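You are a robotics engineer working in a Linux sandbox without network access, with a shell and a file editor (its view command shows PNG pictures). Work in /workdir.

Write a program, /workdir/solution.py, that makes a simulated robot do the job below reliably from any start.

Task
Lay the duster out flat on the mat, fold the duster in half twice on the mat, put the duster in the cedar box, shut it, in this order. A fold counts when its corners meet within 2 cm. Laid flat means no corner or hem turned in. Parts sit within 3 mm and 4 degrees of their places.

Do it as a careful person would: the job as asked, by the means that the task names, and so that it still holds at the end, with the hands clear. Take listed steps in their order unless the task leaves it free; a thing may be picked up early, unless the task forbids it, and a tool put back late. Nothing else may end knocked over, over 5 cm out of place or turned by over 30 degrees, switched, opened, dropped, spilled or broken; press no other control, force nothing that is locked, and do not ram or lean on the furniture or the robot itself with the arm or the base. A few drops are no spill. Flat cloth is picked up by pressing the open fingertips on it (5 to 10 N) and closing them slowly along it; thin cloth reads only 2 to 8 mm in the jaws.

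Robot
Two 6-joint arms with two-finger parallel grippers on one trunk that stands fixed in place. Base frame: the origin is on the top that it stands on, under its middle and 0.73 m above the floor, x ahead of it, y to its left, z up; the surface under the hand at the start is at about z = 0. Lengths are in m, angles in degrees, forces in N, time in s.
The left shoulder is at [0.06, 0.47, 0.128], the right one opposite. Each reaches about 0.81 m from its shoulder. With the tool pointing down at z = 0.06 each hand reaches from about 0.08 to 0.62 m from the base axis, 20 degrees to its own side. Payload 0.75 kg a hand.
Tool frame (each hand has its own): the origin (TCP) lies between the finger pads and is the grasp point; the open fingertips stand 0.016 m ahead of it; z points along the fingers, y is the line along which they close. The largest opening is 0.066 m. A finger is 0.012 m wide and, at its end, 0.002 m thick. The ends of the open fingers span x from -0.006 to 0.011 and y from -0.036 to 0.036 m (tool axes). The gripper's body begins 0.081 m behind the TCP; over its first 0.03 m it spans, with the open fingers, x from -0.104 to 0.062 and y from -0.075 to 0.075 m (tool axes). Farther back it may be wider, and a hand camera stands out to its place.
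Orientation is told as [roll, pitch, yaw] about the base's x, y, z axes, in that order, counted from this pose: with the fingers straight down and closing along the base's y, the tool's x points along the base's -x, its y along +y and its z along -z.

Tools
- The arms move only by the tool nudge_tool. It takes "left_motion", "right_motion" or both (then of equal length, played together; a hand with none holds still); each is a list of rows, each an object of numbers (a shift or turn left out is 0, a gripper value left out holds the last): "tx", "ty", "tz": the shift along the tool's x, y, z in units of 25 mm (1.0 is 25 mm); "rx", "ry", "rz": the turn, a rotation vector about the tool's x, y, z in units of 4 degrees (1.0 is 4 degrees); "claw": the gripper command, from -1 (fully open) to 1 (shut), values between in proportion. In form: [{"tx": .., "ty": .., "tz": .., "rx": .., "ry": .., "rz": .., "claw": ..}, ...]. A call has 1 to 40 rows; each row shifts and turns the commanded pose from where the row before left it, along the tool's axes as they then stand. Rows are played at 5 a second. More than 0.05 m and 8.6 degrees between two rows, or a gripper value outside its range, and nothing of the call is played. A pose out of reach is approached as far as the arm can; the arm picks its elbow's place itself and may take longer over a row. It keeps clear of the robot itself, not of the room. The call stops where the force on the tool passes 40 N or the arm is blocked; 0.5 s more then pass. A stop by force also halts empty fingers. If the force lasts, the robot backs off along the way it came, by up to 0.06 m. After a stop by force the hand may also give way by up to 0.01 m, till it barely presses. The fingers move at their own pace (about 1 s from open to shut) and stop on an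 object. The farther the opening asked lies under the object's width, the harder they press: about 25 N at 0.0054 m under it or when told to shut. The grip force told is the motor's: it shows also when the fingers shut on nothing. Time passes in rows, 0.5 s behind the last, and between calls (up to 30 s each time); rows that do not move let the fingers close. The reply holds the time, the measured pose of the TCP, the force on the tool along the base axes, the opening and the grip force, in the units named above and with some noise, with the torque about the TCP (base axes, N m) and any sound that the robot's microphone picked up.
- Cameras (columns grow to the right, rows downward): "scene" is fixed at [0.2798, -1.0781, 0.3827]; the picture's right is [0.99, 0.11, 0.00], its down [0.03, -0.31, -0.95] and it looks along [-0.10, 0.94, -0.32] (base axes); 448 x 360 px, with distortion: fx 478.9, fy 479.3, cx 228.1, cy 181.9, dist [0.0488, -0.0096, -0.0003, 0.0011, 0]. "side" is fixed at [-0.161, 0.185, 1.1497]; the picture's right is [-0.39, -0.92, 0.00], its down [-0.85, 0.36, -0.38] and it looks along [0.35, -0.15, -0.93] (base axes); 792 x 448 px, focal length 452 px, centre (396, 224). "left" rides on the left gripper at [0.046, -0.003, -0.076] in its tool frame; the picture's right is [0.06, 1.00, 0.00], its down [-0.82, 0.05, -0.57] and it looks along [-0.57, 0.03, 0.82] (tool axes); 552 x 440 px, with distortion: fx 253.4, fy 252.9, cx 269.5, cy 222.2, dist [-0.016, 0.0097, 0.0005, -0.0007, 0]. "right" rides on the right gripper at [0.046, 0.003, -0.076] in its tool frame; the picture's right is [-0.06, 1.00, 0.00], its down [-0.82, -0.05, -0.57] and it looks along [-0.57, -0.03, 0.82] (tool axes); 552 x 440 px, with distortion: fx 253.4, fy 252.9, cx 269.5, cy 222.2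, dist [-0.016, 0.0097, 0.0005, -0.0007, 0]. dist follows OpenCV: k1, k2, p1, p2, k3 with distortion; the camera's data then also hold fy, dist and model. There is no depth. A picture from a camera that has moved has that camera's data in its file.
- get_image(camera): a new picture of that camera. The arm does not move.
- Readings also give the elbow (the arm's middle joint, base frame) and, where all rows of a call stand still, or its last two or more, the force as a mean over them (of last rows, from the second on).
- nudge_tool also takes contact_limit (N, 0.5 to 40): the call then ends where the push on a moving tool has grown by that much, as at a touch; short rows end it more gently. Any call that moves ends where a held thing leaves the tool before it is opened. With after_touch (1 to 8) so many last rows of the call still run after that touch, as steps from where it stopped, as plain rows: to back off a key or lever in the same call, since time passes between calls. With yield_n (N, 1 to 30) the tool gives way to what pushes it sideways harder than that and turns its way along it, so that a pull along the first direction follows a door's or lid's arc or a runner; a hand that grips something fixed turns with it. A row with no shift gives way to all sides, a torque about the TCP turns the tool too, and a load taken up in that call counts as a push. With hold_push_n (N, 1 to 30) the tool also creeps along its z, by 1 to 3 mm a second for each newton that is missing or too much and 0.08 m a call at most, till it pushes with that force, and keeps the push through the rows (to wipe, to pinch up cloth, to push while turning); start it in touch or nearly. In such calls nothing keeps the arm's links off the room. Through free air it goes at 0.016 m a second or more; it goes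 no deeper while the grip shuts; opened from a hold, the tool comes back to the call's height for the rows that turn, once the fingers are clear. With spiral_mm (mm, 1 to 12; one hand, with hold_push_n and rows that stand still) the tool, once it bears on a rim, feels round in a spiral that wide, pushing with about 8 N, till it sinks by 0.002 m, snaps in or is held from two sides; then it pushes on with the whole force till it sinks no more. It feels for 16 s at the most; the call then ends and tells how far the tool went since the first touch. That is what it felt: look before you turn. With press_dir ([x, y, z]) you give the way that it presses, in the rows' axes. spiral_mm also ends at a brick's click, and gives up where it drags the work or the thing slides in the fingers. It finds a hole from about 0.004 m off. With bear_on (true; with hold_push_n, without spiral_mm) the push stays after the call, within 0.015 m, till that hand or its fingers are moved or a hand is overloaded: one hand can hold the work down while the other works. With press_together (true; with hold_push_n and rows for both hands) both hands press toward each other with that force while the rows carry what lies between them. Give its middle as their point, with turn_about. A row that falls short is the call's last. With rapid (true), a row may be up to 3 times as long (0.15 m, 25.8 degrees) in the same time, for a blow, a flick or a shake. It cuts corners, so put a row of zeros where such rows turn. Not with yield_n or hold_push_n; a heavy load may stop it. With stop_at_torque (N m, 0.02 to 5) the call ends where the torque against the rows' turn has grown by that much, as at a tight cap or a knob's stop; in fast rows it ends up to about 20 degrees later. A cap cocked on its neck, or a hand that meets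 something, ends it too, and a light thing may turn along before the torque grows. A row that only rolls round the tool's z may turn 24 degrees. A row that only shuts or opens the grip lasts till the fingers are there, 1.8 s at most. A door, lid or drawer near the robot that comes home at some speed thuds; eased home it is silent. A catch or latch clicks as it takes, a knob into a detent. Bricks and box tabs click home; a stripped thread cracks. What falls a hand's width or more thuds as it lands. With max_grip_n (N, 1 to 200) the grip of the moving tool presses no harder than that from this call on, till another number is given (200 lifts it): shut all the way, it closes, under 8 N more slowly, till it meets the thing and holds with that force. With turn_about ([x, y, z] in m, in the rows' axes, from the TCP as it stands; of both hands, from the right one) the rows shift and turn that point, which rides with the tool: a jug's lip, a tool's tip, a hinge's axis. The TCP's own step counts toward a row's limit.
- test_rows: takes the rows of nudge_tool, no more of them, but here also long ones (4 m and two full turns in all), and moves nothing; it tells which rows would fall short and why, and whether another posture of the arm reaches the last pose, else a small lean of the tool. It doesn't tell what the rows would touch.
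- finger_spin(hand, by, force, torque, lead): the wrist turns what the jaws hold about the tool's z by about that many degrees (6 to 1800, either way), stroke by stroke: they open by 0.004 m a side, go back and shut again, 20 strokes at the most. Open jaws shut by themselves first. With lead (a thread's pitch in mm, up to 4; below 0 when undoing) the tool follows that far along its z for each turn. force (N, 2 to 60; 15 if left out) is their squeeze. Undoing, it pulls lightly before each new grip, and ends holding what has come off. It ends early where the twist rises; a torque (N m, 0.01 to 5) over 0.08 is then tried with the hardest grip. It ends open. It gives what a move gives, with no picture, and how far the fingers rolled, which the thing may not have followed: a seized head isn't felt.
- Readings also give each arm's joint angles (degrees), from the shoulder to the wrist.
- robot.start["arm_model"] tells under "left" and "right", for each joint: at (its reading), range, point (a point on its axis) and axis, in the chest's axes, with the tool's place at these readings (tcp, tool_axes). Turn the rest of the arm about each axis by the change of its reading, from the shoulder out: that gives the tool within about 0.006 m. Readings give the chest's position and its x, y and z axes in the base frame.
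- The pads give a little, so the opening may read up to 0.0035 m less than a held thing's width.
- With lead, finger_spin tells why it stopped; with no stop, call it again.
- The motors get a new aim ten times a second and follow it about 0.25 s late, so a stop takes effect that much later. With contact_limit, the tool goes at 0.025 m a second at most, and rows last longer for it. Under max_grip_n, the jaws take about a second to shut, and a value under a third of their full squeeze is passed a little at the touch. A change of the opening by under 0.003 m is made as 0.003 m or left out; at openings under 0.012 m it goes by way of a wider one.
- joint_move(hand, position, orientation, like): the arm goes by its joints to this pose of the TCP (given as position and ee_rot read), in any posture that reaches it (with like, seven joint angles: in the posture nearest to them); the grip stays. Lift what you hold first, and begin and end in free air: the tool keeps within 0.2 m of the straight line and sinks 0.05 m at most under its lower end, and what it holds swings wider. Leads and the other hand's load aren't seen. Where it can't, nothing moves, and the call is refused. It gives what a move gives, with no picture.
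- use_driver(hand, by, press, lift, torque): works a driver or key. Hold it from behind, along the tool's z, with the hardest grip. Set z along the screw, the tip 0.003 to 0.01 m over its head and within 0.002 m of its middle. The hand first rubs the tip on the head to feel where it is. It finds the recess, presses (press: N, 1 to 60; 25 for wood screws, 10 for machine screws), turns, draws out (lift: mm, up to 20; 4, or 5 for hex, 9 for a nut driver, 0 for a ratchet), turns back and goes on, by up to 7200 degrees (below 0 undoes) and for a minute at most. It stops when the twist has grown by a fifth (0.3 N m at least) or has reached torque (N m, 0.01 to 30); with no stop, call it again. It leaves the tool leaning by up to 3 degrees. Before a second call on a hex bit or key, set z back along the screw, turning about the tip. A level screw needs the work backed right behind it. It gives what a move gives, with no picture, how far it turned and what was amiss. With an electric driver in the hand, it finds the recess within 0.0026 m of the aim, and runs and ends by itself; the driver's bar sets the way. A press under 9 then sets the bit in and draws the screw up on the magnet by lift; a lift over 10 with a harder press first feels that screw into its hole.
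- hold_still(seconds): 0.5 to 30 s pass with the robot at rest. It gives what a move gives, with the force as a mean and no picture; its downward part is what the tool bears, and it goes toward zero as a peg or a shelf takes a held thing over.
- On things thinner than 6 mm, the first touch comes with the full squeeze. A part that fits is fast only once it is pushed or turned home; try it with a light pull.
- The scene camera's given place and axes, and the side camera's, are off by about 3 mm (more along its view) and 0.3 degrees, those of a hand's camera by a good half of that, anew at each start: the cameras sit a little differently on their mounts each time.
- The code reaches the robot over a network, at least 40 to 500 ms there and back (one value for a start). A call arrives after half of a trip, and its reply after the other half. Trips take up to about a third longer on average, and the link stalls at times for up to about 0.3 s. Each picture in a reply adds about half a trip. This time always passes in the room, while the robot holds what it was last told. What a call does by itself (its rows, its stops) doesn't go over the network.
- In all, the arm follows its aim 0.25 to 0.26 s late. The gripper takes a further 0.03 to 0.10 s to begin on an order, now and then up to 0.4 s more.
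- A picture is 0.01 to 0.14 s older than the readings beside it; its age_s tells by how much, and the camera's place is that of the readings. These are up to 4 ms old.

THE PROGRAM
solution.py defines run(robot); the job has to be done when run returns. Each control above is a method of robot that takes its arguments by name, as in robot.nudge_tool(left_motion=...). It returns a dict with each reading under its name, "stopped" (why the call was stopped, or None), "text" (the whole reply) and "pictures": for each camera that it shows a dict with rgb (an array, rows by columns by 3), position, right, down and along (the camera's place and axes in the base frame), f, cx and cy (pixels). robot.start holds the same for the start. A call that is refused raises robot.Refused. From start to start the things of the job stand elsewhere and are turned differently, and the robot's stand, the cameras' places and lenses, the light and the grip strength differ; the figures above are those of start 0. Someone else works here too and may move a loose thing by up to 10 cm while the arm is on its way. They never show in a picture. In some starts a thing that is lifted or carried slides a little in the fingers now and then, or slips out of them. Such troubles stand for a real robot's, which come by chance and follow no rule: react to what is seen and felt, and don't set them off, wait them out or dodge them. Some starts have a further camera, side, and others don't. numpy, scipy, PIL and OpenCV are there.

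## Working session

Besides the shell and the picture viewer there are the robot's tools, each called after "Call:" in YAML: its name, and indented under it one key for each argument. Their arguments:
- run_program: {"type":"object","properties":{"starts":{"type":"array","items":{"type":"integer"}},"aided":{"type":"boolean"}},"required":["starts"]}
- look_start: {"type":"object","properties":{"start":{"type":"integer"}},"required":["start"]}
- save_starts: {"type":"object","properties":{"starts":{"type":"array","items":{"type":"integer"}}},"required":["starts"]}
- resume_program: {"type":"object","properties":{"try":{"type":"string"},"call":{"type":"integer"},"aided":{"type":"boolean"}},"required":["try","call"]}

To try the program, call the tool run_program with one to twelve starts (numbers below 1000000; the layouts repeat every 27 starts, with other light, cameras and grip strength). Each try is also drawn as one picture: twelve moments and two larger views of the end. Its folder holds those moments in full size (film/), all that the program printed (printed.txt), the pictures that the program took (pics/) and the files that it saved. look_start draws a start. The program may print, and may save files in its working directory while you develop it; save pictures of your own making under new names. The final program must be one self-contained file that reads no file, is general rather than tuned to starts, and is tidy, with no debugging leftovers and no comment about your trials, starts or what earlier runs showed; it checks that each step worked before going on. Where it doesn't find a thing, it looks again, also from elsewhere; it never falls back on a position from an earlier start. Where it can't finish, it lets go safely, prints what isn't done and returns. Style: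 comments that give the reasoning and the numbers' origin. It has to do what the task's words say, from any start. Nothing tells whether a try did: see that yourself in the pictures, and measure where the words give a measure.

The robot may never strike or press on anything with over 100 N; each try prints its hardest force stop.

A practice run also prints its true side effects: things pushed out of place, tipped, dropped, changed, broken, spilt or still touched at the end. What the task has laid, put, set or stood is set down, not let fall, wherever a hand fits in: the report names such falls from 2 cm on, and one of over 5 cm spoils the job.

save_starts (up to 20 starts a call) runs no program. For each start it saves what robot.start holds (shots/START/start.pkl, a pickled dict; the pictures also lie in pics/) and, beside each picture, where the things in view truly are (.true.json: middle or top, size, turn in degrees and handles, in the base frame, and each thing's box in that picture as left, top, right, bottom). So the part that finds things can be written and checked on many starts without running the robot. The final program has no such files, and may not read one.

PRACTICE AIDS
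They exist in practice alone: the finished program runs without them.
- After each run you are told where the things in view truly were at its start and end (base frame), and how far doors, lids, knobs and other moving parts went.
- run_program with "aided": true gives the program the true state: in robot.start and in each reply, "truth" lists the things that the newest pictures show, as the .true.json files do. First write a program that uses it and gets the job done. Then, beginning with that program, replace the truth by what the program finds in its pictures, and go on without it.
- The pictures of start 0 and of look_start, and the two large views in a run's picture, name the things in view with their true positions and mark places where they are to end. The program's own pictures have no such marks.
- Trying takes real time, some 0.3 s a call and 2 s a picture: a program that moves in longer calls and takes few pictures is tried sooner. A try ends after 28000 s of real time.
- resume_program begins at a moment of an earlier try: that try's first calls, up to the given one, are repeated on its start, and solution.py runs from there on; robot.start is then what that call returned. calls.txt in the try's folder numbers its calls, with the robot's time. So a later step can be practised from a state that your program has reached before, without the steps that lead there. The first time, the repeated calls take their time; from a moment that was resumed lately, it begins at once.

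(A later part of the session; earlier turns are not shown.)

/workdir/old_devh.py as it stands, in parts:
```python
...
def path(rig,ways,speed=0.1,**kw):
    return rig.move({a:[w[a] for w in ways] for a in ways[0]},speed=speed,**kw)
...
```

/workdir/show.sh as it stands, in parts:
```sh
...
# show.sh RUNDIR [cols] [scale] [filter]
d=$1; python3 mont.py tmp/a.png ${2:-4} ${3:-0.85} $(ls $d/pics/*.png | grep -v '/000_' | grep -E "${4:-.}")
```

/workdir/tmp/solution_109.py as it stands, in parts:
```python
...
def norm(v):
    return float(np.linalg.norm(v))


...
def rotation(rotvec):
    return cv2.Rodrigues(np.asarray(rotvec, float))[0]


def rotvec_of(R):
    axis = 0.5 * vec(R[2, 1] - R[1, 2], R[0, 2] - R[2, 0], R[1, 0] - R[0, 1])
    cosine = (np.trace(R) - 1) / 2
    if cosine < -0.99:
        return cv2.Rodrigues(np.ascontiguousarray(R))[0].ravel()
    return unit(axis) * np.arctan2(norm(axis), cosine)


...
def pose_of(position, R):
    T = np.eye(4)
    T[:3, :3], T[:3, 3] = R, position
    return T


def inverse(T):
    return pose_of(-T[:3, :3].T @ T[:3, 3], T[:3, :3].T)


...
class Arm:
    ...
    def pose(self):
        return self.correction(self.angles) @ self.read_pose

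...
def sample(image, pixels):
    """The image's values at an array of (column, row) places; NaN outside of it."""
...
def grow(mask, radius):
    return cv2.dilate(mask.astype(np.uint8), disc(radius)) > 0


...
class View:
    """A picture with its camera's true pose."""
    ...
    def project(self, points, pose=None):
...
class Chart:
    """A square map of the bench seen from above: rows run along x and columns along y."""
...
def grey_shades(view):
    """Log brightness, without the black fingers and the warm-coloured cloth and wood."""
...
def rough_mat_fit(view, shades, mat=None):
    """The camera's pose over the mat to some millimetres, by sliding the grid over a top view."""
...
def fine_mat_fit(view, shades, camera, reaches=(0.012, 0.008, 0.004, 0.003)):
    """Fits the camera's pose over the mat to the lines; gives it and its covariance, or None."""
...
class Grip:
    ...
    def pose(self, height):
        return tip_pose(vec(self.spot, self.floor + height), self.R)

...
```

Call:
run_program:
  starts: [108,109,110,111,112,113,114,115,116,117,118,119]
  aided: false

```text
start 108: the program ran to its end; ended at 1652 s after 849 calls; force stops 0; side effects: none; picture: runs/109_start108/film.png
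truly, at the start (base frame, m): duster middle [0.335, -0.489, 0.015], its own corners [[0.339, -0.611, 0.025], [0.289, -0.561, 0.018], [0.284, -0.347, 0.003], [0.419, -0.525, 0.023]], 36% lying open; mat top [0.158, -0.131, 0.0], turned 90.0 degrees; duster box top [0.288, 0.204, 0.017], turned -180.0 degrees; cedar lid middle [0.04, 0.225, 0.027], turned -79.0 degrees; cedar box middle [0.288, 0.204, 0.035], turned -90.0 degrees; cedar box job board middle [0.183, 0.204, 0.006], turned -90.0 degrees
truly, at the end (base frame, m): duster middle [0.282, 0.213, 0.024], its own corners [[0.232, 0.142, 0.025], [0.221, 0.152, 0.018], [0.219, 0.149, 0.021], [0.224, 0.141, 0.019]], 26% lying open; mat top [0.158, -0.131, 0.0], turned 90.0 degrees; duster box top [0.288, 0.205, 0.017], turned -180.0 degrees; cedar lid middle [0.288, 0.205, 0.069], turned -90.0 degrees; cedar box middle [0.288, 0.205, 0.035], turned -90.0 degrees; cedar box job board middle [0.183, 0.204, 0.006], turned -90.0 degrees
1365 s: done and checked: lay the duster out flat.
1409 s: done and checked: fold it once.
1478 s: done and checked: fold it again.
1545 s: done and checked: put it in the box.
1648 s: done and checked: shut the box.
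Done: the duster is folded twice and lies in the shut box.

start 109: the program ran to its end; ended at 775 s after 403 calls; force stops 0; side effects: none; picture: runs/109_start109/film.png
truly, at the start (base frame, m): duster middle [0.311, -0.491, 0.015], its own corners [[0.369, -0.597, 0.02], [0.292, -0.579, 0.011], [0.278, -0.372, 0.007], [0.391, -0.494, 0.021]], 30% lying open; mat top [0.158, -0.131, 0.0], turned 90.0 degrees; duster box top [0.288, 0.204, 0.017], turned -180.0 degrees; cedar lid middle [0.063, 0.204, 0.027], turned -90.0 degrees; cedar box middle [0.288, 0.204, 0.035], turned -90.0 degrees; cedar box job board middle [0.183, 0.204, 0.006], turned -90.0 degrees
truly, at the end (base frame, m): duster middle [0.281, 0.206, 0.021], its own corners [[0.222, 0.14, 0.023], [0.217, 0.141, 0.021], [0.217, 0.139, 0.019], [0.219, 0.138, 0.018]], 27% lying open; mat top [0.158, -0.131, 0.0], turned 90.0 degrees; duster box top [0.288, 0.204, 0.017], turned -180.0 degrees; cedar lid middle [0.288, 0.204, 0.069], turned -90.0 degrees; cedar box middle [0.288, 0.204, 0.035], turned -90.0 degrees; cedar box job board middle [0.183, 0.204, 0.006], turned -90.0 degrees
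537 s: done and checked: lay the duster out flat.
585 s: done and checked: fold it once.
656 s: done and checked: fold it again.
724 s: done and checked: put it in the box.
770 s: done and checked: shut the box.
Done: the duster is folded twice and lies in the shut box.

start 110: the program ran to its end; ended at 2869 s after 1593 calls; force stops 7, the hardest at 40 N; side effects: none; picture: runs/109_start110/film.png
truly, at the start (base frame, m): duster middle [0.329, -0.473, 0.015], its own corners [[0.402, -0.538, 0.001], [0.339, -0.585, 0.001], [0.266, -0.367, 0.001], [0.412, -0.475, 0.01]], 36% lying open; mat top [0.158, -0.131, 0.0], turned 90.0 degrees; duster box top [0.288, 0.204, 0.017], turned -180.0 degrees; cedar lid middle [0.063, 0.204, 0.027], turned -90.0 degrees; cedar box middle [0.288, 0.204, 0.035], turned -90.0 degrees; cedar box job board middle [0.183, 0.204, 0.006], turned -90.0 degrees
truly, at the end (base frame, m): duster middle [0.219, -0.147, 0.002], its own corners [[0.08, -0.282, 0.004], [0.083, -0.02, 0.011], [0.356, -0.011, 0.001], [0.328, -0.259, 0.001]], 98% lying open; mat top [0.158, -0.131, 0.0], turned 90.0 degrees; duster box top [0.288, 0.204, 0.017], turned -180.0 degrees; cedar lid middle [0.063, 0.204, 0.027], turned -90.0 degrees; cedar box middle [0.288, 0.204, 0.035], turned -90.0 degrees; cedar box job board middle [0.183, 0.204, 0.006], turned -90.0 degrees
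233 s: starting over, as a hand was stopped on its way: out of reach.
234 s: starting over, as a hand was stopped on its way: out of reach.
236 s: starting over, as a hand was stopped on its way: out of reach.
237 s: starting over, as a hand was stopped on its way: stopped in row 3 (left hand): the force on the tool passed its limit at 40 N (the readings are from after the stop); the commanded pose is now the measured one.
239 s: starting over, as a hand was stopped on its way: stopped in row 2 (left hand): the force on the tool passed its limit at 40 N (the readings are from after the stop); the commanded pose is now the measured one.
241 s: starting over, as a hand was stopped on its way: stopped in row 3 (left hand): the force on the tool passed its limit at 40 N (the readings are from after the stop); the commanded pose is now the measured one.
242 s: starting over, as a hand was stopped on its way: stopped in row 2 (left hand): the force on the tool passed its limit at 40 N (the readings are from after the stop); the commanded pose is now the measured one.
244 s: starting over, as a hand was stopped on its way: stopped in row 2 (left hand): the force on the tool passed its limit at 40 N (the readings are from after the stop); the commanded pose is now the measured one.
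245 s: starting over, as a hand was stopped on its way: out of reach.
Gave up: the duster does not lie flat, and the time is up.  Not done: lay the duster out flat; fold it once; fold it again; put it in the box; shut the box.

start 111: the program ran to its end; ended at 1305 s after 616 calls; force stops 1, the hardest at 40 N; side effects: none; picture: runs/109_start111/film.png
truly, at the start (base frame, m): duster middle [0.257, -0.436, 0.015], its own corners [[0.298, -0.559, 0.019], [0.223, -0.531, 0.011], [0.224, -0.326, 0.001], [0.337, -0.433, 0.005]], 37% lying open; mat top [0.158, -0.131, 0.0], turned 90.0 degrees; duster box top [0.288, 0.204, 0.017], turned -180.0 degrees; cedar lid middle [0.058, 0.235, 0.027], turned 170.0 degrees; cedar box middle [0.288, 0.204, 0.035], turned -90.0 degrees; cedar box job board middle [0.183, 0.204, 0.006], turned -90.0 degrees
truly, at the end (base frame, m): duster middle [0.271, 0.219, 0.023], its own corners [[0.201, 0.156, 0.02], [0.204, 0.153, 0.022], [0.211, 0.148, 0.027], [0.205, 0.167, 0.018]], 27% lying open; mat top [0.158, -0.131, 0.0], turned 90.0 degrees; duster box top [0.288, 0.205, 0.017], turned 180.0 degrees; cedar lid middle [0.289, 0.205, 0.069], turned 180.0 degrees; cedar box middle [0.288, 0.205, 0.035], turned -90.0 degrees; cedar box job board middle [0.183, 0.204, 0.006], turned -90.0 degrees
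1049 s: done and checked: lay the duster out flat.
1099 s: done and checked: fold it once.
1174 s: done and checked: fold it again.
1243 s: done and checked: put it in the box.
1300 s: done and checked: shut the box.
Done: the duster is folded twice and lies in the shut box.

start 112: the program ran to its end; ended at 2866 s after 1559 calls; force stops 0; side effects: none; picture: runs/109_start112/film.png
truly, at the start (base frame, m): duster middle [0.315, -0.478, 0.016], its own corners [[0.342, -0.598, 0.016], [0.271, -0.555, 0.014], [0.281, -0.35, 0.001], [0.397, -0.494, 0.014]], 36% lying open; mat top [0.158, -0.131, 0.0], turned 90.0 degrees; duster box top [0.288, 0.204, 0.017], turned -180.0 degrees; cedar lid middle [0.063, 0.204, 0.027], turned -90.0 degrees; cedar box middle [0.288, 0.204, 0.035], turned -90.0 degrees; cedar box job board middle [0.183, 0.204, 0.006], turned -90.0 degrees
truly, at the end (base frame, m): duster middle [0.223, -0.133, 0.002], its own corners [[0.357, -0.27, 0.001], [0.332, -0.039, 0.009], [0.088, 0.006, 0.004], [0.098, -0.255, 0.009]], 96% lying open; mat top [0.158, -0.131, 0.0], turned 90.0 degrees; duster box top [0.288, 0.204, 0.017], turned -180.0 degrees; cedar lid middle [0.063, 0.204, 0.027], turned -90.0 degrees; cedar box middle [0.288, 0.204, 0.035], turned -90.0 degrees; cedar box job board middle [0.183, 0.204, 0.006], turned -90.0 degrees
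Gave up: the duster does not lie flat, and the time is up.  Not done: lay the duster out flat; fold it once; fold it again; put it in the box; shut the box.

start 113: the program ran to its end; ended at 682 s after 419 calls; force stops 0; side effects: none; picture: runs/109_start113/film.png
truly, at the start (base frame, m): duster middle [0.269, -0.467, 0.017], its own corners [[0.33, -0.558, 0.006], [0.255, -0.539, 0.025], [0.195, -0.348, 0.003], [0.332, -0.5, 0.007]], 30% lying open; mat top [0.158, -0.131, 0.0], turned 90.0 degrees; duster box top [0.288, 0.204, 0.017], turned -180.0 degrees; cedar lid middle [0.063, 0.204, 0.027], turned -90.0 degrees; cedar box middle [0.288, 0.204, 0.035], turned -90.0 degrees; cedar box job board middle [0.183, 0.204, 0.006], turned -90.0 degrees
truly, at the end (base frame, m): duster middle [0.292, 0.213, 0.021], its own corners [[0.226, 0.149, 0.025], [0.237, 0.138, 0.02], [0.232, 0.137, 0.019], [0.243, 0.148, 0.034]], 27% lying open; mat top [0.158, -0.131, 0.0], turned 90.0 degrees; duster box top [0.288, 0.204, 0.017], turned -180.0 degrees; cedar lid middle [0.288, 0.203, 0.069], turned -90.0 degrees; cedar box middle [0.288, 0.204, 0.035], turned -90.0 degrees; cedar box job board middle [0.183, 0.204, 0.006], turned -90.0 degrees
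478 s: done and checked: lay the duster out flat.
515 s: done and checked: fold it once.
579 s: done and checked: fold it again.
635 s: done and checked: put it in the box.
677 s: done and checked: shut the box.
Done: the duster is folded twice and lies in the shut box.

start 114: the program ran to its end; ended at 415 s after 251 calls; force stops 0; side effects: none; picture: runs/109_start114/film.png
truly, at the start (base frame, m): duster middle [0.362, -0.477, 0.016], its own corners [[0.387, -0.596, 0.019], [0.314, -0.568, 0.001], [0.321, -0.334, 0.002], [0.436, -0.508, 0.023]], 36% lying open; mat top [0.158, -0.131, 0.0], turned 90.0 degrees; duster box top [0.288, 0.204, 0.017], turned -180.0 degrees; cedar lid middle [0.063, 0.204, 0.027], turned -90.0 degrees; cedar box middle [0.288, 0.204, 0.035], turned -90.0 degrees; cedar box job board middle [0.183, 0.204, 0.006], turned -90.0 degrees
truly, at the end (base frame, m): duster middle [0.288, 0.21, 0.021], its own corners [[0.229, 0.138, 0.02], [0.232, 0.141, 0.018], [0.232, 0.139, 0.03], [0.225, 0.14, 0.02]], 26% lying open; mat top [0.158, -0.131, 0.0], turned 90.0 degrees; duster box top [0.288, 0.204, 0.017], turned -180.0 degrees; cedar lid middle [0.288, 0.204, 0.069], turned -90.0 degrees; cedar box middle [0.288, 0.204, 0.035], turned -90.0 degrees; cedar box job board middle [0.183, 0.204, 0.006], turned -90.0 degrees
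183 s: done and checked: lay the duster out flat.
225 s: done and checked: fold it once.
290 s: done and checked: fold it again.
349 s: done and checked: put it in the box.
411 s: done and checked: shut the box.
Done: the duster is folded twice and lies in the shut box.

start 115: the program ran to its end; ended at 455 s after 269 calls; force stops 0; side effects: none; picture: runs/109_start115/film.png
truly, at the start (base frame, m): duster middle [0.351, -0.476, 0.016], its own corners [[0.375, -0.588, 0.01], [0.303, -0.555, 0.001], [0.333, -0.337, 0.002], [0.419, -0.521, 0.001]], 33% lying open; mat top [0.158, -0.131, 0.0], turned 90.0 degrees; duster box top [0.288, 0.204, 0.017], turned -180.0 degrees; cedar lid middle [0.063, 0.204, 0.027], turned -90.0 degrees; cedar box middle [0.288, 0.204, 0.035], turned -90.0 degrees; cedar box job board middle [0.183, 0.204, 0.006], turned -90.0 degrees
truly, at the end (base frame, m): duster middle [0.289, 0.215, 0.021], its own corners [[0.226, 0.144, 0.019], [0.229, 0.146, 0.018], [0.231, 0.147, 0.028], [0.227, 0.148, 0.021]], 26% lying open; mat top [0.158, -0.131, 0.0], turned 90.0 degrees; duster box top [0.288, 0.204, 0.017], turned -180.0 degrees; cedar lid middle [0.289, 0.205, 0.069], turned -90.0 degrees; cedar box middle [0.288, 0.204, 0.035], turned -90.0 degrees; cedar box job board middle [0.183, 0.204, 0.006], turned -90.0 degrees
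212 s: done and checked: lay the duster out flat.
253 s: done and checked: fold it once.
320 s: done and checked: fold it again.
386 s: done and checked: put it in the box.
450 s: done and checked: shut the box.
Done: the duster is folded twice and lies in the shut box.

start 116: the program ran to its end; ended at 1757 s after 849 calls; force stops 0; side effects: none; picture: runs/109_start116/film.png
truly, at the start (base frame, m): duster middle [0.274, -0.461, 0.017], its own corners [[0.328, -0.56, 0.017], [0.246, -0.534, 0.019], [0.228, -0.346, 0.001], [0.35, -0.488, 0.007]], 29% lying open; mat top [0.158, -0.131, 0.0], turned 90.0 degrees; duster box top [0.288, 0.204, 0.017], turned -180.0 degrees; cedar lid middle [0.063, 0.204, 0.027], turned -90.0 degrees; cedar box middle [0.288, 0.204, 0.035], turned -90.0 degrees; cedar box job board middle [0.183, 0.204, 0.006], turned -90.0 degrees
truly, at the end (base frame, m): duster middle [0.277, 0.205, 0.022], its own corners [[0.21, 0.137, 0.029], [0.221, 0.14, 0.024], [0.214, 0.138, 0.02], [0.227, 0.133, 0.033]], 27% lying open; mat top [0.158, -0.131, 0.0], turned 90.0 degrees; duster box top [0.288, 0.204, 0.017], turned -180.0 degrees; cedar lid middle [0.289, 0.205, 0.069], turned -90.0 degrees; cedar box middle [0.288, 0.204, 0.035], turned -90.0 degrees; cedar box job board middle [0.183, 0.204, 0.006], turned -90.0 degrees
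1479 s: done and checked: lay the duster out flat.
1531 s: done and checked: fold it once.
1608 s: done and checked: fold it again.
1675 s: done and checked: put it in the box.
1752 s: done and checked: shut the box.
Done: the duster is folded twice and lies in the shut box.

start 117: the program ran to its end; ended at 2857 s after 1488 calls; force stops 0; side effects: none; picture: runs/109_start117/film.png
truly, at the start (base frame, m): duster middle [0.342, -0.465, 0.016], its own corners [[0.371, -0.58, 0.001], [0.302, -0.533, 0.019], [0.314, -0.334, 0.001], [0.421, -0.499, 0.019]], 34% lying open; mat top [0.158, -0.131, 0.0], turned 90.0 degrees; duster box top [0.288, 0.204, 0.017], turned -180.0 degrees; cedar lid middle [0.061, 0.214, 0.027], turned -170.0 degrees; cedar box middle [0.288, 0.204, 0.035], turned -90.0 degrees; cedar box job board middle [0.183, 0.204, 0.006], turned -90.0 degrees
truly, at the end (base frame, m): duster middle [0.259, -0.073, 0.003], its own corners [[0.397, 0.059, 0.001], [0.36, -0.201, 0.018], [0.12, -0.147, 0.001], [0.126, 0.06, 0.002]], 85% lying open; mat top [0.158, -0.131, 0.0], turned 90.0 degrees; duster box top [0.288, 0.204, 0.017], turned -180.0 degrees; cedar lid middle [0.061, 0.214, 0.027], turned -170.0 degrees; cedar box middle [0.288, 0.204, 0.035], turned -90.0 degrees; cedar box job board middle [0.183, 0.204, 0.006], turned -90.0 degrees
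974 s: done and checked: lay the duster out flat.
1013 s: starting over, as the fold's corners do not meet.
Gave up: the duster does not lie flat, and the time is up.  Not done: lay the duster out flat; fold it once; fold it again; put it in the box; shut the box.

start 118: the program ran to its end; ended at 797 s after 457 calls; force stops 0; side effects: none; picture: runs/109_start118/film.png
truly, at the start (base frame, m): duster middle [0.309, -0.472, 0.016], its own corners [[0.397, -0.526, 0.001], [0.317, -0.566, 0.006], [0.237, -0.391, 0.001], [0.382, -0.445, 0.026]], 35% lying open; mat top [0.158, -0.131, 0.0], turned 90.0 degrees; duster box top [0.288, 0.204, 0.017], turned -180.0 degrees; cedar lid middle [0.063, 0.204, 0.027], turned -90.0 degrees; cedar box middle [0.288, 0.204, 0.035], turned -90.0 degrees; cedar box job board middle [0.183, 0.204, 0.006], turned -90.0 degrees
truly, at the end (base frame, m): duster middle [0.278, 0.224, 0.023], its own corners [[0.21, 0.164, 0.018], [0.21, 0.16, 0.019], [0.205, 0.17, 0.027], [0.226, 0.161, 0.035]], 26% lying open; mat top [0.158, -0.131, 0.0], turned 90.0 degrees; duster box top [0.287, 0.204, 0.017], turned -180.0 degrees; cedar lid middle [0.286, 0.203, 0.069], turned -90.0 degrees; cedar box middle [0.287, 0.204, 0.035], turned -90.0 degrees; cedar box job board middle [0.183, 0.204, 0.006], turned -90.0 degrees
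578 s: done and checked: lay the duster out flat.
623 s: done and checked: fold it once.
691 s: done and checked: fold it again.
753 s: done and checked: put it in the box.
793 s: done and checked: shut the box.
Done: the duster is folded twice and lies in the shut box.

start 119: the program ran to its end; ended at 1737 s after 963 calls; force stops 2, the hardest at 40 N; side effects: none; picture: runs/109_start119/film.png
truly, at the start (base frame, m): duster middle [0.32, -0.462, 0.014], its own corners [[0.391, -0.53, 0.002], [0.306, -0.563, 0.009], [0.26, -0.354, 0.001], [0.405, -0.441, 0.008]], 39% lying open; mat top [0.158, -0.131, 0.0], turned 90.0 degrees; duster box top [0.288, 0.204, 0.017], turned -180.0 degrees; cedar lid middle [0.063, 0.204, 0.027], turned -90.0 degrees; cedar box middle [0.288, 0.204, 0.035], turned -90.0 degrees; cedar box job board middle [0.183, 0.204, 0.006], turned -90.0 degrees
truly, at the end (base frame, m): duster middle [0.283, 0.218, 0.022], its own corners [[0.211, 0.158, 0.022], [0.224, 0.148, 0.02], [0.223, 0.148, 0.018], [0.225, 0.155, 0.029]], 26% lying open; mat top [0.158, -0.131, 0.0], turned 90.0 degrees; duster box top [0.288, 0.204, 0.017], turned -180.0 degrees; cedar lid middle [0.288, 0.204, 0.069], turned -90.0 degrees; cedar box middle [0.288, 0.204, 0.035], turned -90.0 degrees; cedar box job board middle [0.183, 0.204, 0.006], turned -90.0 degrees
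657 s: done and checked: lay the duster out flat.
704 s: done and checked: fold it once.
767 s: done and checked: fold it again.
861 s: starting over, as the duster came unfolded in the box.
1151 s: done and checked: lay the duster out flat.
1195 s: done and checked: fold it once.
1258 s: starting over, as the fold's corners do not meet.
1501 s: done and checked: lay the duster out flat.
1547 s: done and checked: fold it once.
1613 s: done and checked: fold it again.
1681 s: done and checked: put it in the box.
1732 s: done and checked: shut the box.
Done: the duster is folded twice and lies in the shut box.
```

```bash
cd /workdir && ls runs/109_start112 && ls runs/109_start112/pics | wc -l && ls runs/109_start112/pics | head -8 && head -c 1500 runs/109_start112/calls.txt; cat devh.py | head -80
```

```text
calls.txt
film
film.png
pics
printed.txt
solution.py
274
000_left.json
000_left.png
000_right.json
000_right.png
000_scene.json
000_scene.png
000_side.json
000_side.png
1 0.1 s get_image
2 0.4 s get_image
3 0.6 s test_rows
4 2.5 s nudge_tool
5 2.6 s get_image
6 3.5 s test_rows
7 7.0 s nudge_tool
8 7.1 s get_image
9 8.1 s test_rows
10 10.6 s nudge_tool
11 10.7 s get_image
12 11.6 s test_rows
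13 14.8 s nudge_tool
14 15.0 s get_image
15 15.5 s test_rows
16 18.6 s nudge_tool
17 18.8 s get_image
18 19.5 s test_rows
19 22.9 s nudge_tool
20 23.1 s get_image
21 24.2 s test_rows
22 25.8 s nudge_tool
23 26.0 s get_image
24 27.4 s test_rows
25 30.1 s nudge_tool
26 30.2 s get_image
27 31.6 s test_rows
28 34.5 s nudge_tool
29 34.6 s get_image
30 35.9 s test_rows
31 39.0 s nudge_tool
32 39.1 s get_image
33 40.3 s test_rows
34 43.8 s nudge_tool
35 44.0 s get_image
36 45.6 s test_rows
37 45.8 s test_rows
38 48.5 s nudge_tool
39 48.6 s get_image
40 51.4 s nudge_tool
41 52.3 s test_rows
42 57.0 s nudge_tool
43 58.0 s nudge_tool
44 59.9 s nudge_tool
45 61.6 s nudge_tool
46 63.0 s nudge_tool
47 72.3 s nudge_tool
48 79.1 s nudge_tool
49 80.3 s nudge_tool
50 84.2 s nudge_tool
51 86.5 s nudge_tool
52 88.2 s nudge_tool
53 88.5 s test_rows
54 90.4 s nudge_tool
55 90.5 s get_image
56 91.1 s test_rows
57 92.6 s nudge_tool
58 92.7 s get_image
59 93.3 s test_rows
60 94.5 s nudge_tool
61 94.7 s get_image
62 97.0 s nudge_tool
63 97.6 s test_rows
64 100.8 s nudge_tool
65 101.8 s nudge_tool
66 103.7 s nudge_tool
67 105.3 s nudge_tool
68 106.8 s nudge_tool
69 108.3 s nudge_tool
70 109.7 s nudge_tool
71 111.2 s nudge_tool
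72 112.7 s nudge_tool
73 121.0 s nudge_tool
74 122.7 simport os, pickle, builtins, time, traceback
np.set_printoptions(precision=4,suppress=True,linewidth=200,legacy='1.25')
LOG=open('log.txt','a',buffering=1)
def log(*a): builtins.print(*a,file=LOG)
def print(*a): builtins.print(*a); log('PRINT',*a)
START=int(os.getcwd().split('start')[-1].split('_')[0])
mm=lambda x: np.round(np.asarray(x,float)*1000).astype(int).tolist()
class Spy:
    """wraps the robot: logs every call and keeps pictures"""
    def __init__(s,robot): s.r=robot; s.start=robot.start; s.Refused=robot.Refused; s.n=0; s.calls=0; s.truth={t['name']:t for t in robot.start.get('truth',[])}; s.last=robot.start; s.job=None; s.tag=''; s.outs=0; s.kind='start'; s.tests=0
    def __getattr__(s,name):
        def call(**kw):
            r=getattr(s.r,name)(**kw); s.calls+=1
            for t in r.get('truth',[]): s.truth[t['name']]=t
            if name=='get_image':
                s.n+=1; pic=dict(r['pictures'][kw['camera']]); pic['rgb']=cv2.imencode('.png',pic['rgb'])[1]; j=s.job
                pickle.dump(dict(cam=kw['camera'],pic=pic,read={k:v for k,v in s.last.items() if k not in('pictures','truth')},truth=dict(s.truth),tag=s.tag,model=s.start['arm_model'],
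                    errors={a.name:a.errors for a in j.rig.arms} if j else None,grey={a.name:a.grey for a in j.rig.arms} if j else None,mat=j.scout.calibration.mat if j else None),open('look%03d.pkl'%s.n,'wb'))
                log(' #%d look %d %s'%(s.calls,s.n,kw['camera']),s.tag)
            elif name=='test_rows':
                s.tests+=1
                if 'short' in r['text']: log(' #%d test'%s.calls,r['text'][:260].replace('\n',' | '))
            elif 'left_position' in r:
                s.last=r
                for h in('left','right'):
                    if h+'_motion' in kw or kw.get('hand')==h:
                        log(' #%d t%.1f'%(s.calls,r['t']),h[0],len(kw.get(h+'_motion',[])),r[h+'_position'],r[h+'_ee_rot'],'F',r.get(h+'_mean force',r[h+'_ft_force']),'w',r[h+'_width'],r[h+'_finger_force'],{k:v for k,v in kw.items() if 'motion' not in k} or '',('STOP '+r['stopped'][:110]) if r['stopped'] else '',[l[:150] for l in r['text'].split('\n') if 'short' in l or 'sound' in l or 'heard' in l] or '')
            return r
        return call
    def mine(s,P):
        m=s.job.scout.calibration.mat
        return (np.asarray(P,float)-[0.158,-0.131,0])@(spin('z',wrap(bearing(m[:3,0]),90))).T+m[:3,3]
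    def corners(s): return s.mine(s.truth['duster']['own_corners']) if 'duster' in s.truth else None
    def now(s): return 't%.0f #%d'%(s.last.get('t',0),s.calls)
SPY=None
def patch(owner,name):
    def deco(f):
        old=getattr(owner,name); setattr(owner,name,lambda *a,**k: f(old,*a,**k)); return f
    return deco
@patch(Outline,'add')
def _(old,o,view): o.__dict__.setdefault('looks',[]).append(SPY.n); return old(o,view)
@patch(Quad,'__init__')
def _(old,q,o):
    old(q,o); SPY.outs+=1; c=SPY.corners(); d=SPY.truth.get('duster',{})
    tr=''
    if c is not None: tr='true sides %s diag %s open %s top %s'%(mm([norm((c[i]-c[(i+1)%4])[:2]) for i in range(4)]),mm([norm((c[0]-c[2])[:2]),norm((c[1]-c[3])[:2])]),d['lies_open'],d['top_z'])+' z%s'%mm([c[np.linalg.norm(c[:,:2]-k,axis=1).argmin(),2] for k in q.corners])+(' GAPS %s %s'%(gaps(),mm(c)) if SPY.kind in('F1','F2','box') else '')
    log('QUAD',SPY.outs,SPY.kind,SPY.now(),'open %.2f'%o.openness,'mid',mm(q.middle),'sides',mm(q.sides),'diag',mm(q.diagonals),'blunt',mm(q.blunt),'tip',[int(o.angles(0.01)[(i+np.arange(-8,9))%len(o.rim)].min()) for i in np.linalg.norm(o.rim[:,None]-q.corners,axis=2).argmin(0)],'stray',mm(q.stray),tr)
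    pickle.dump(dict(rim=o.rim,truth=c,tag=SPY.kind,looks=list(o.looks),open=o.openness,height=o.height,quad=q.corners,duster=d,call=SPY.calls),open('out%03d.pkl'%SPY.outs,'wb'))
def mark(pts):
    if not SPY.outs: return
    f='out%03d.pkl'%SPY.outs; o=pickle.load(open(f,'rb')); o['marks']=pts; pickle.dump(o,open(f,'wb'))
@patch(Job,'next_move')
def _(old,job,q,*a):
    o=q.outline; log('HEMS',[(round(d,1),int(norm(o.rim[a]-o.rim[b])*1000),int(bearing(o.rim[b]-o.rim[a]))) for d,a,b in o.hems()[:4]])
    if job.is_laid(q): log('UP',[q.stands_up(i) for i in range(4)])
    m=old(job,q,*a)
    if m: SPY.kind=m[0]
    return m
_ff=first_feasible
def first_feasible(rig,makers,wooden=None):
    t0=time.process_time(); n=[0]; k=SPY.tests
    def count():
        for m in makers: n[0]+=1; yield m
    p=_ff(rig,count(),wooden); log('PLAN',type(p).__name__,'tried',n[0],'tests',SPY.tests-k,'cpu %.1f'%(time.process_time()-t0),mm(p.end) if isinstance(p,Lay) else '')
    if hasattr(p,'grips'): mark([g.spot for g in p.grips.values()])
    return p
@patch(Lay,'carry')
def _(old,p,rig,*a):
    ok=old(p,rig,*a); log('ACT',SPY.kind,ok,mm([a.width*10 for a in p.grips]),SPY.now())
    if not ok: SPY.kind+='-x'
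    return ok
@patch(Lay,'take')
def _(old,p,rig,*a):
    ok=old(p,rig,*a)
    if not ok: log('ACT',SPY.kind,'missed',mm([a.width*10 for a in p.grips]),SPY.now()); SPY.kind+='-m'
    return ok
@patch(Job,'make_move')
def _(old,job,*a):
    try: return old(job,*a)
    except Trouble as t: log('TROUBLE',t,SPY.now()); SPY.kind+='-t'; raise
```

View /workdir/runs/109_start112/film.png

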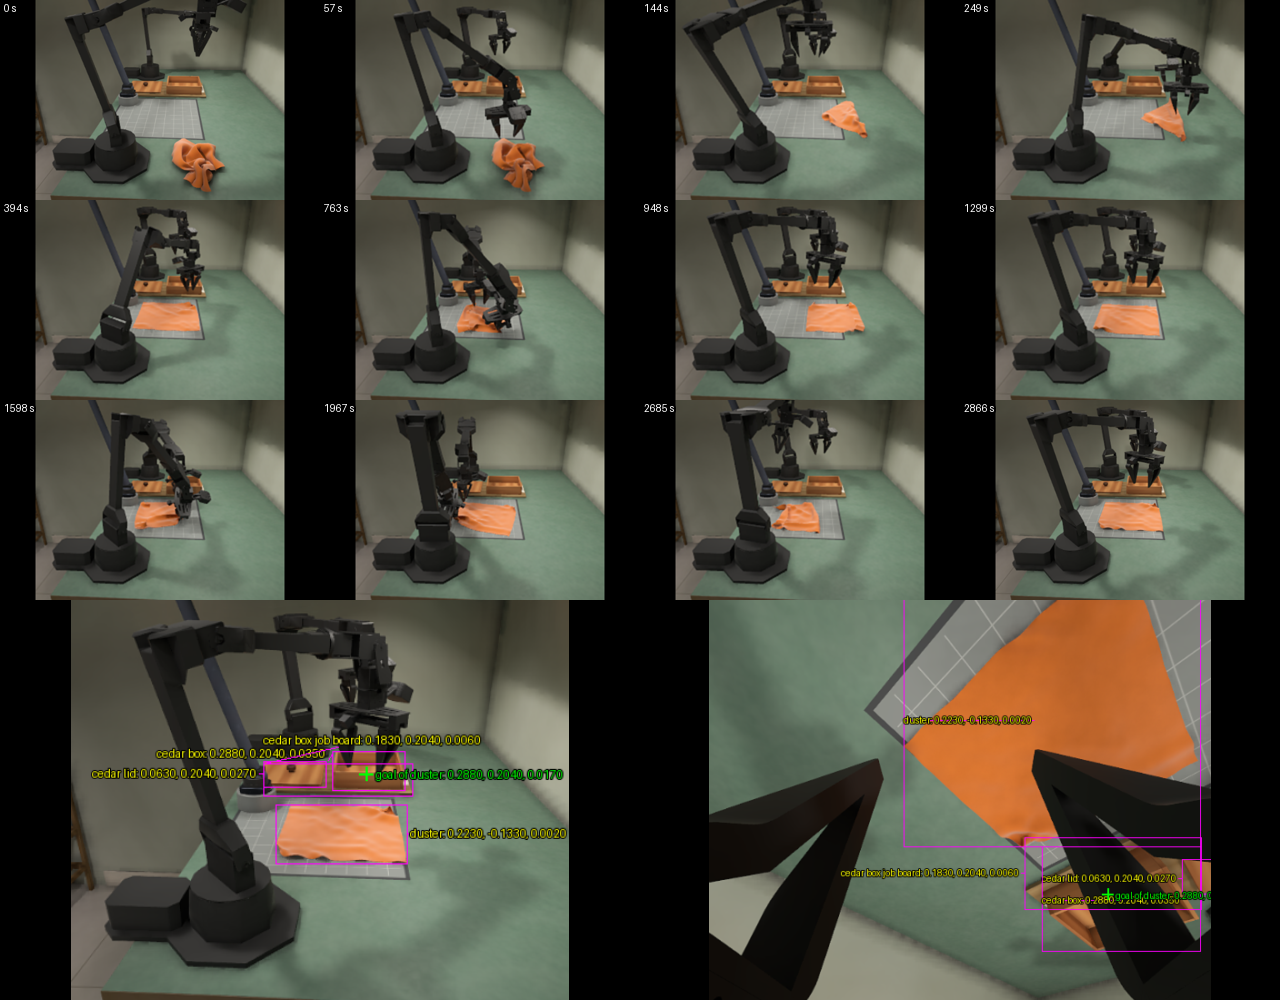

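```bash
cd /workdir && cat runs/109_start112/pics/$(ls runs/109_start112/pics | sed -n 41p) | head -c 900; echo; ls runs/109_start112/pics | sed -n '9,274p' | grep png | tr '\n' ' '; echo; for s in 110 112 117; do grep -c get_image runs/109_start$s/calls.txt; ls runs/109_start$s/pics | grep -c png; done; cat src/40_mat.py
```

```text
{"position": [0.2838, -0.4602, 0.3842], "right": [-0.9989, 0.0468, 0.0033], "down": [0.0354, 0.7041, 0.7093], "along": [0.0309, 0.7086, -0.7049], "f": 253.4, "cx": 269.5, "cy": 222.2, "fy": 252.9, "dist": [-0.016, 0.0097, 0.0005, -0.0007, 0], "model": "radial", "age_s": 0.038}
001_left.png 002_right.png 005_right.png 009_right.png 012_right.png 016_right.png 019_right.png 023_left.png 026_left.png 030_left.png 033_left.png 037_left.png 041_left.png 045_right.png 068_right.png 071_right.png 074_right.png 1010_right.png 1013_right.png 1017_left.png 103_right.png 1050_right.png 1054_right.png 107_right.png 1088_right.png 1091_right.png 1119_right.png 1122_right.png 1139_right.png 1142_right.png 1177_right.png 1180_right.png 1202_right.png 1205_right.png 1233_right.png 1236_right.png 1268_right.png 1272_right.png 1299_right.png 1302_right.png 1330_right.png 1333_right.png 1348_right.png 1351_right.png 1366_right.png 1369_right.png 1397_right.png 1400_right.png 1422_right.png 1425_right.png 142_right.png 1459_right.png 1462_right.png 1476_right.png 1490_right.png 1493_right.png 1497_left.png 1530_right.png 1533_right.png 1558_right.png 1561_right.png 1590_right.png 1593_right.png 1608_right.png 1611_right.png 1627_right.png 1630_right.png 163_right.png 166_right.png 200_right.png 203_right.png 231_right.png 235_right.png 252_right.png 255_right.png 276_right.png 279_right.png 303_right.png 306_right.png 324_right.png 327_right.png 344_right.png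 347_right.png 379_right.png 382_right.png 386_left.png 407_right.png 411_right.png 432_right.png 435_right.png 456_right.png 459_right.png 486_right.png 489_right.png 513_right.png 516_right.png 532_right.png 535_right.png 555_right.png 558_right.png 580_right.png 583_right.png 605_right.png 608_right.png 630_right.png 633_right.png 650_right.png 653_right.png 686_right.png 689_right.png 711_right.png 714_right.png 731_right.png 734_right.png 754_right.png 758_right.png 787_right.png 790_right.png 805_right.png 808_right.png 832_right.png 835_right.png 856_right.png 859_right.png 876_right.png 879_right.png 910_right.png 913_right.png 918_left.png 944_right.png 947_right.png 977_right.png 980_right.png 
137
141
133
137
144
148
# ---------------------------------------------------------------- the mat as a yardstick

# The cutting mat is 0.40 m square, with light lines every 40 mm and a dark rim 8 mm wide.
MAT_SIZE = 0.40
MAT_LINES = np.arange(-4, 5) * 0.04
MAT_RIM = MAT_SIZE / 2 - 0.004


def mat_marks():
    """Points on the lines, clear of their crossings: place, normal, and +1 if light, -1 if dark."""
    along = vec(np.add.outer(MAT_LINES[:-1], [0.012, 0.028]).ravel(), -0.172, 0.172)
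    marks = [(np.roll([offset, spot], axis), np.roll([1, 0], axis), 1 if abs(offset) < MAT_RIM else -1)
             for axis in (0, 1) for offset in vec(MAT_LINES, -MAT_RIM, MAT_RIM) for spot in along]
    places, normals, signs = (np.array(column, float) for column in zip(*marks))
    return np.pad(places, ((0, 0), (0, 1))), np.pad(normals, ((0, 0), (0, 1))), signs


def grey_shades(view):
    """Log brightness, without the black fingers and the warm-coloured cloth and wood."""
    rgb = blur(view.rgb, 1.2)
    brightest = rgb.max(2)
    black = brightest < 0.27 * np.percentile(brightest, 80)
    warm = rgb[..., 0] - rgb[..., 2] > 0.35 * brightest
    return np.where(grow(black | warm, 1), np.nan, np.log(view.rgb.mean(2) + 4)).astype(np.float32)


def grid_attitude(view, shades):
    """The camera's true attitude and the grid's yaw, from lines that must cross at right angles."""
    lines = cv2.createLineSegmentDetector(scale=1.0, quant=0.7).detect(view.rgb.mean(2).astype(np.uint8))[0]
    if lines is None:
        return None
    ends = lines.reshape(-1, 2, 2)
    lengths = np.linalg.norm(ends[:, 0] - ends[:, 1], axis=1)
    clear = np.where(grow(np.isnan(shades), 3), np.nan, 0).astype(np.float32)
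    steep = (view.rays(ends.mean(1)) @ view.pose[:3, :3].T)[:, 2] < -0.5
    keep = (lengths > 10) & np.isfinite(sample(clear, ends.mean(1))) & steep
    if keep.sum() < 20:
        return None
    planes = np.cross(view.rays(ends[keep, 0]), view.rays(ends[keep, 1])) @ view.pose[:3, :3].T
    best = (0.0, None, None)
    for tilt in np.radians(np.mgrid[-10:10.1:0.5, -10:10.1:0.5].reshape(2, -1).T):
        turn = rotation(vec(tilt, 0))
        level = planes @ turn.T
        fourfold = np.exp(4j * np.arctan2(level[:, 1], level[:, 0]))
        mean = np.sum(lengths[keep] * fourfold)
        for width in (0.4, 0.1):
            agree = lengths[keep] / (1 + (np.angle(fourfold / mean) / width) ** 2)
            mean = np.sum(agree * fourfold)
        if agree.sum() > best[0]:
            best = (agree.sum(), turn @ view.pose[:3, :3], np.degrees(np.angle(mean)) / 4)
    return best[1:]


def rough_mat_fit(view, shades, mat=None):
    """The camera's pose over the mat to some millimetres, by sliding the grid over a top view."""
    found = grid_attitude(view, shades)
    if found is None:
        return None
    R, yaw = found
    if mat is not None:
        yaw = bearing(mat[:3, 0]) + wrap(yaw - bearing(mat[:3, 0]), 90)
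    # The hand is turned about its fingertips, which the readings place well.
    tcp = view.arm.pose[:3, 3]
    camera = pose_of(tcp + R @ view.pose[:3, :3].T @ (view.pose[:3, 3] - tcp), R)
    camera = pose_of(np.zeros(3), spin("z", -yaw)) @ camera
    chart = Chart(camera[:3, 3], 1.3, 0.002)
    top = chart.draw(view, shades, pose=camera)
    places, normals, signs = mat_marks()
    score = 0
    for axis in (0, 1):
        for sign, reach, most in ((1, 3, 0.08), (-1, 4, 0.3)):
            ridge = np.minimum(*(sign * (top - np.roll(top, by, axis)) for by in (reach, -reach)))
            ridge = blur(np.clip(np.nan_to_num(ridge), 0, most), 2.0)
            comb = np.zeros((201, 201), np.float32)
            cells = np.round(places[(normals[:, axis] > 0) & (signs == sign), :2] / chart.cell).astype(int)
            comb[tuple(cells.T + 100)] = 1
            score = score + cv2.filter2D(ridge - blur(ridge, 10), -1, comb, borderType=cv2.BORDER_CONSTANT)
    if mat is not None:
        expected = spin("z", -yaw)[:2, :2] @ mat[:2, 3]
        score = np.where(np.linalg.norm(chart.places - expected, axis=2) < 0.07, score, -1)
    middle = chart.places[np.unravel_index(np.argmax(score), score.shape)]
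    return shifted(camera, -vec(middle, 0))


def fine_mat_fit(view, shades, camera, reaches=(0.012, 0.008, 0.004, 0.003)):
    """Fits the camera's pose over the mat to the lines; gives it and its covariance, or None."""
    places, normals, signs = mat_marks()
    beside = np.where(signs > 0, 0.005, 0.008)[:, None, None] * normals[:, None]
    for reach in reaches:
        offsets = np.arange(-reach, reach + 1e-6, 0.0005)
        probes = places[:, None] + normals[:, None] * offsets[:, None]
        on, before, behind = (sample(shades, view.project(probes + k * beside, camera)) for k in (0, -1, 1))
        ridge = np.minimum((on - before) * signs[:, None], (on - behind) * signs[:, None])
        whole = np.isfinite(ridge).all(1)
        ridge = cv2.GaussianBlur(np.nan_to_num(ridge), (5, 1), 0)
        peak, height = ridge.argmax(1), ridge.max(1)
        seen = whole & (height > np.where(signs > 0, 0.03, 0.12)) & (peak > 0) & (peak < len(offsets) - 1)
        if min(np.sum(seen & (normals[:, axis] > 0)) for axis in (0, 1)) < 15:
            return None
        near_peak = np.abs(np.arange(len(offsets)) - peak[:, None]) < 8
        weights = (np.clip(ridge - 0.6 * height[:, None], 0, None) * near_peak)[seen]
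        found = places[seen] + normals[seen] * (weights @ offsets / weights.sum(1))[:, None]
        rays = view.rays(view.project(found, camera))
        # 0.4 pixels, as they fall on the mat.
        distance = np.linalg.norm(places[seen] - camera[:3, 3], axis=1)
        spread = 0.4 * distance ** 2 / camera[2, 3] / view.focal[0] + 0.0002

        def misses(change):
            hits = hit_level(camera @ pose_of(change[:3], rotation(change[3:])), rays)
            return ((hits - places[seen]) * normals[seen]).sum(1) / spread

        fit = least_squares(misses, np.zeros(6), loss="soft_l1")
        camera = camera @ pose_of(fit.x[:3], rotation(fit.x[3:]))
    # A grid that is one line off loses a rim; a bad fit leaves most marks off their lines.
    rim_shown = whole & (signs < 0)
    if np.median(np.abs(fit.fun)) > 0.4 or np.sum(seen & (signs < 0)) < max(8, 0.6 * rim_shown.sum()):
        return None
    return camera, np.linalg.inv(fit.jac.T @ fit.jac)


class Calibration:
    """Finds the mat and the arms' errors together, from the hand cameras' views of its grid."""

    def __init__(self, rig):
        self.rig = rig
        self.mat = None
        self.sights = []

    def count(self, arm):
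        return sum(view.arm is arm for view, _, _ in self.sights)

    def add(self, view):
        shades = grey_shades(view)
        fit = None
        if self.count(view.arm) >= 3:
            fit = fine_mat_fit(view, shades, inverse(self.mat) @ view.pose)
        if fit is None:
            camera = rough_mat_fit(view, shades, self.mat)
            fit = camera is not None and fine_mat_fit(view, shades, camera)
        if not fit:
            return False
        camera, covariance = fit
        if self.mat is None:
            rough = view.pose @ inverse(camera)
            self.mat = pose_of(vec(rough[:2, 3], 0), spin("z", bearing(rough[:3, 0])))
        # Play in the gears adds about 0.4 mm and 0.07 degrees that no fixed offset explains.
        covariance = covariance + np.diag(vec([0.0004] * 3, np.radians([0.07] * 3)) ** 2)
        self.sights.append((view, camera, np.linalg.cholesky(np.linalg.inv(covariance)).T))
        self.solve()
        view.pose = view.arm.camera_pose(view.angles, view.told)
        return True

    def solve(self):
        arms = self.rig.arms

        def unpack(x):
            errors = dict(zip(arms, x[3:].reshape(2, -1) * ERROR_SPREAD))
            return pose_of(vec(x[:2] * 0.01, 0), spin("z", x[2])), errors

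        def misses(x):
            mat, errors = unpack(x)
            parts = [x[3:]]
            for view, camera, weight in self.sights:
                miss = inverse(mat @ camera) @ view.arm.camera_pose(view.angles, view.told, errors[view.arm])
                parts.append(weight @ vec(miss[:3, 3], rotvec_of(miss[:3, :3])))
            return np.concatenate(parts)

        guess = vec(self.mat[:2, 3] / 0.01, bearing(self.mat[:3, 0]), *(arm.errors / ERROR_SPREAD for arm in arms))
        fit = least_squares(misses, guess, loss="soft_l1", f_scale=2.5, max_nfev=8)
        self.mat, errors = unpack(fit.x)
        for arm in arms:
            arm.errors = errors[arm]
```

View /workdir/runs/109_start110/film.png

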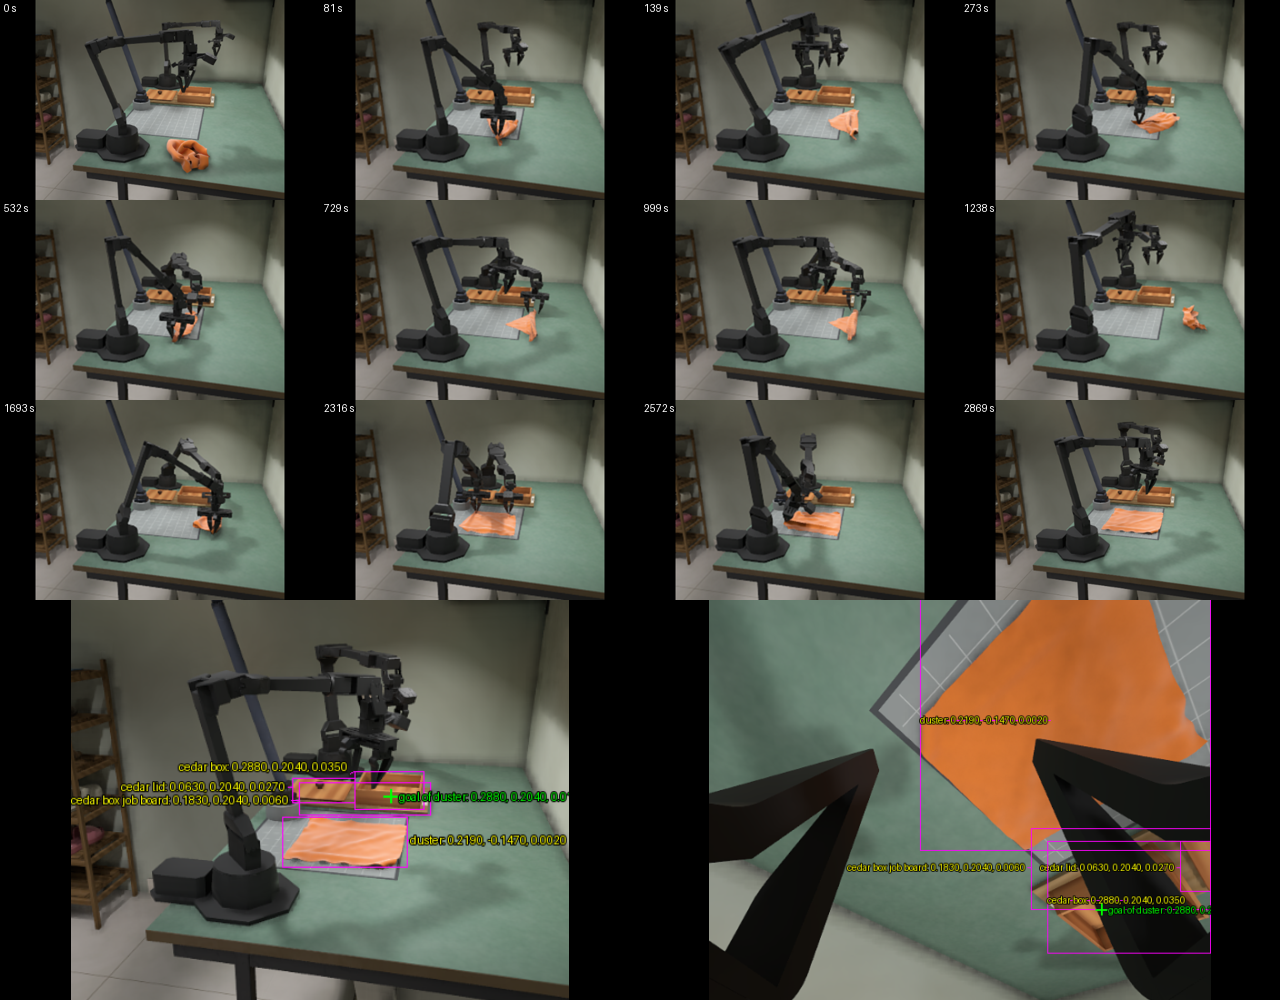

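```bash
cd /workdir && cat > tmp/sheet.py <<'EOF'
import sys,glob,json,os; sys.path.insert(0,'/workdir')
import importlib.util
spec=importlib.util.spec_from_file_location('s','/workdir/tmp/solution_109.py'); S=importlib.util.module_from_spec(spec); spec.loader.exec_module(S)
from PIL import Image
import numpy as np, cv2
def load(f):
    p=json.load(open(f[:-4]+'.json')); p['rgb']=cv2.imread(f)[...,::-1].copy(); return S.View(p)
class A: pass
run=sys.argv[1]; d='/workdir/runs/109_start%s'%run
fs=sorted(glob.glob(d+'/pics/*_right.png'),key=lambda f:int(os.path.basename(f).split('_')[0]))
num=lambda f:int(os.path.basename(f).split('_')[0])
times=[float(l.split()[1]) for l in open(d+'/calls.txt') if 'get_image' in l]
allf=sorted([f for f in glob.glob(d+'/pics/*.png') if num(f)>0],key=num)
T=dict(zip(allf,times))
mat=S.pose_of([0.158,-0.131,0],np.eye(3)); Cs=[]
for f in fs[2:7]:
    v=load(f); v.arm=A(); v.arm.pose=v.pose@S.pose_of([0,0.04,0.08],np.eye(3)); sh=S.grey_shades(v)
    c=S.rough_mat_fit(v,sh,mat); fit=c is not None and S.fine_mat_fit(v,sh,c)
    if fit: Cs.append(S.inverse(v.told)@mat@fit[0])
    if len(Cs)==3: break
C=S.pose_of(np.mean([c[:3,3] for c in Cs],0),S.rotation(np.mean([S.rotvec_of(c[:3,:3]) for c in Cs],0)))
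groups=[]
for f in fs[7:]:
    if groups and num(f)-num(groups[-1][-1])<6: groups[-1].append(f)
    else: groups.append([f])
N=150; ch=S.Chart((0.27,-0.14),0.48,0.48/(N-1)); P=np.dstack([ch.places,np.zeros((N,N))]); tiles=[]
for g in groups:
    best=np.zeros((N,N)); img=np.zeros((N,N,3),np.uint8)
    for f in g:
        v=load(f); v.pose=v.told@C
        rgb=S.sample(v.rgb,v.project(P)); ok=np.isfinite(rgb).all(2)&~S.grow(np.nan_to_num(rgb).max(2)<55,1)
        q=ok*(v.pose[2,3]/np.linalg.norm(P-v.pose[:3,3],axis=2)); m=q>best; img[m]=np.clip(rgb[m],0,255); best=np.maximum(best,q)
    img=img[::-1,::-1].copy(); cv2.putText(img,'%d'%T.get(g[0],0),(2,12),0,0.4,(0,255,255),1); tiles.append(img)
while len(tiles)%10: tiles.append(tiles[0]*0)
Image.fromarray(np.vstack([np.hstack(tiles[i:i+10]) for i in range(0,len(tiles),10)])).save('/workdir/tmp/sheet%s.png'%run)
EOF
time (for s in 110 112; do python3 tmp/sheet.py $s & done; wait; for s in 117 116; do python3 tmp/sheet.py $s & done; wait; for s in 108 111; do python3 tmp/sheet.py $s & done; wait)
```

```text
real	0m12.275s
user	0m21.333s
sys	0m1.089s
```

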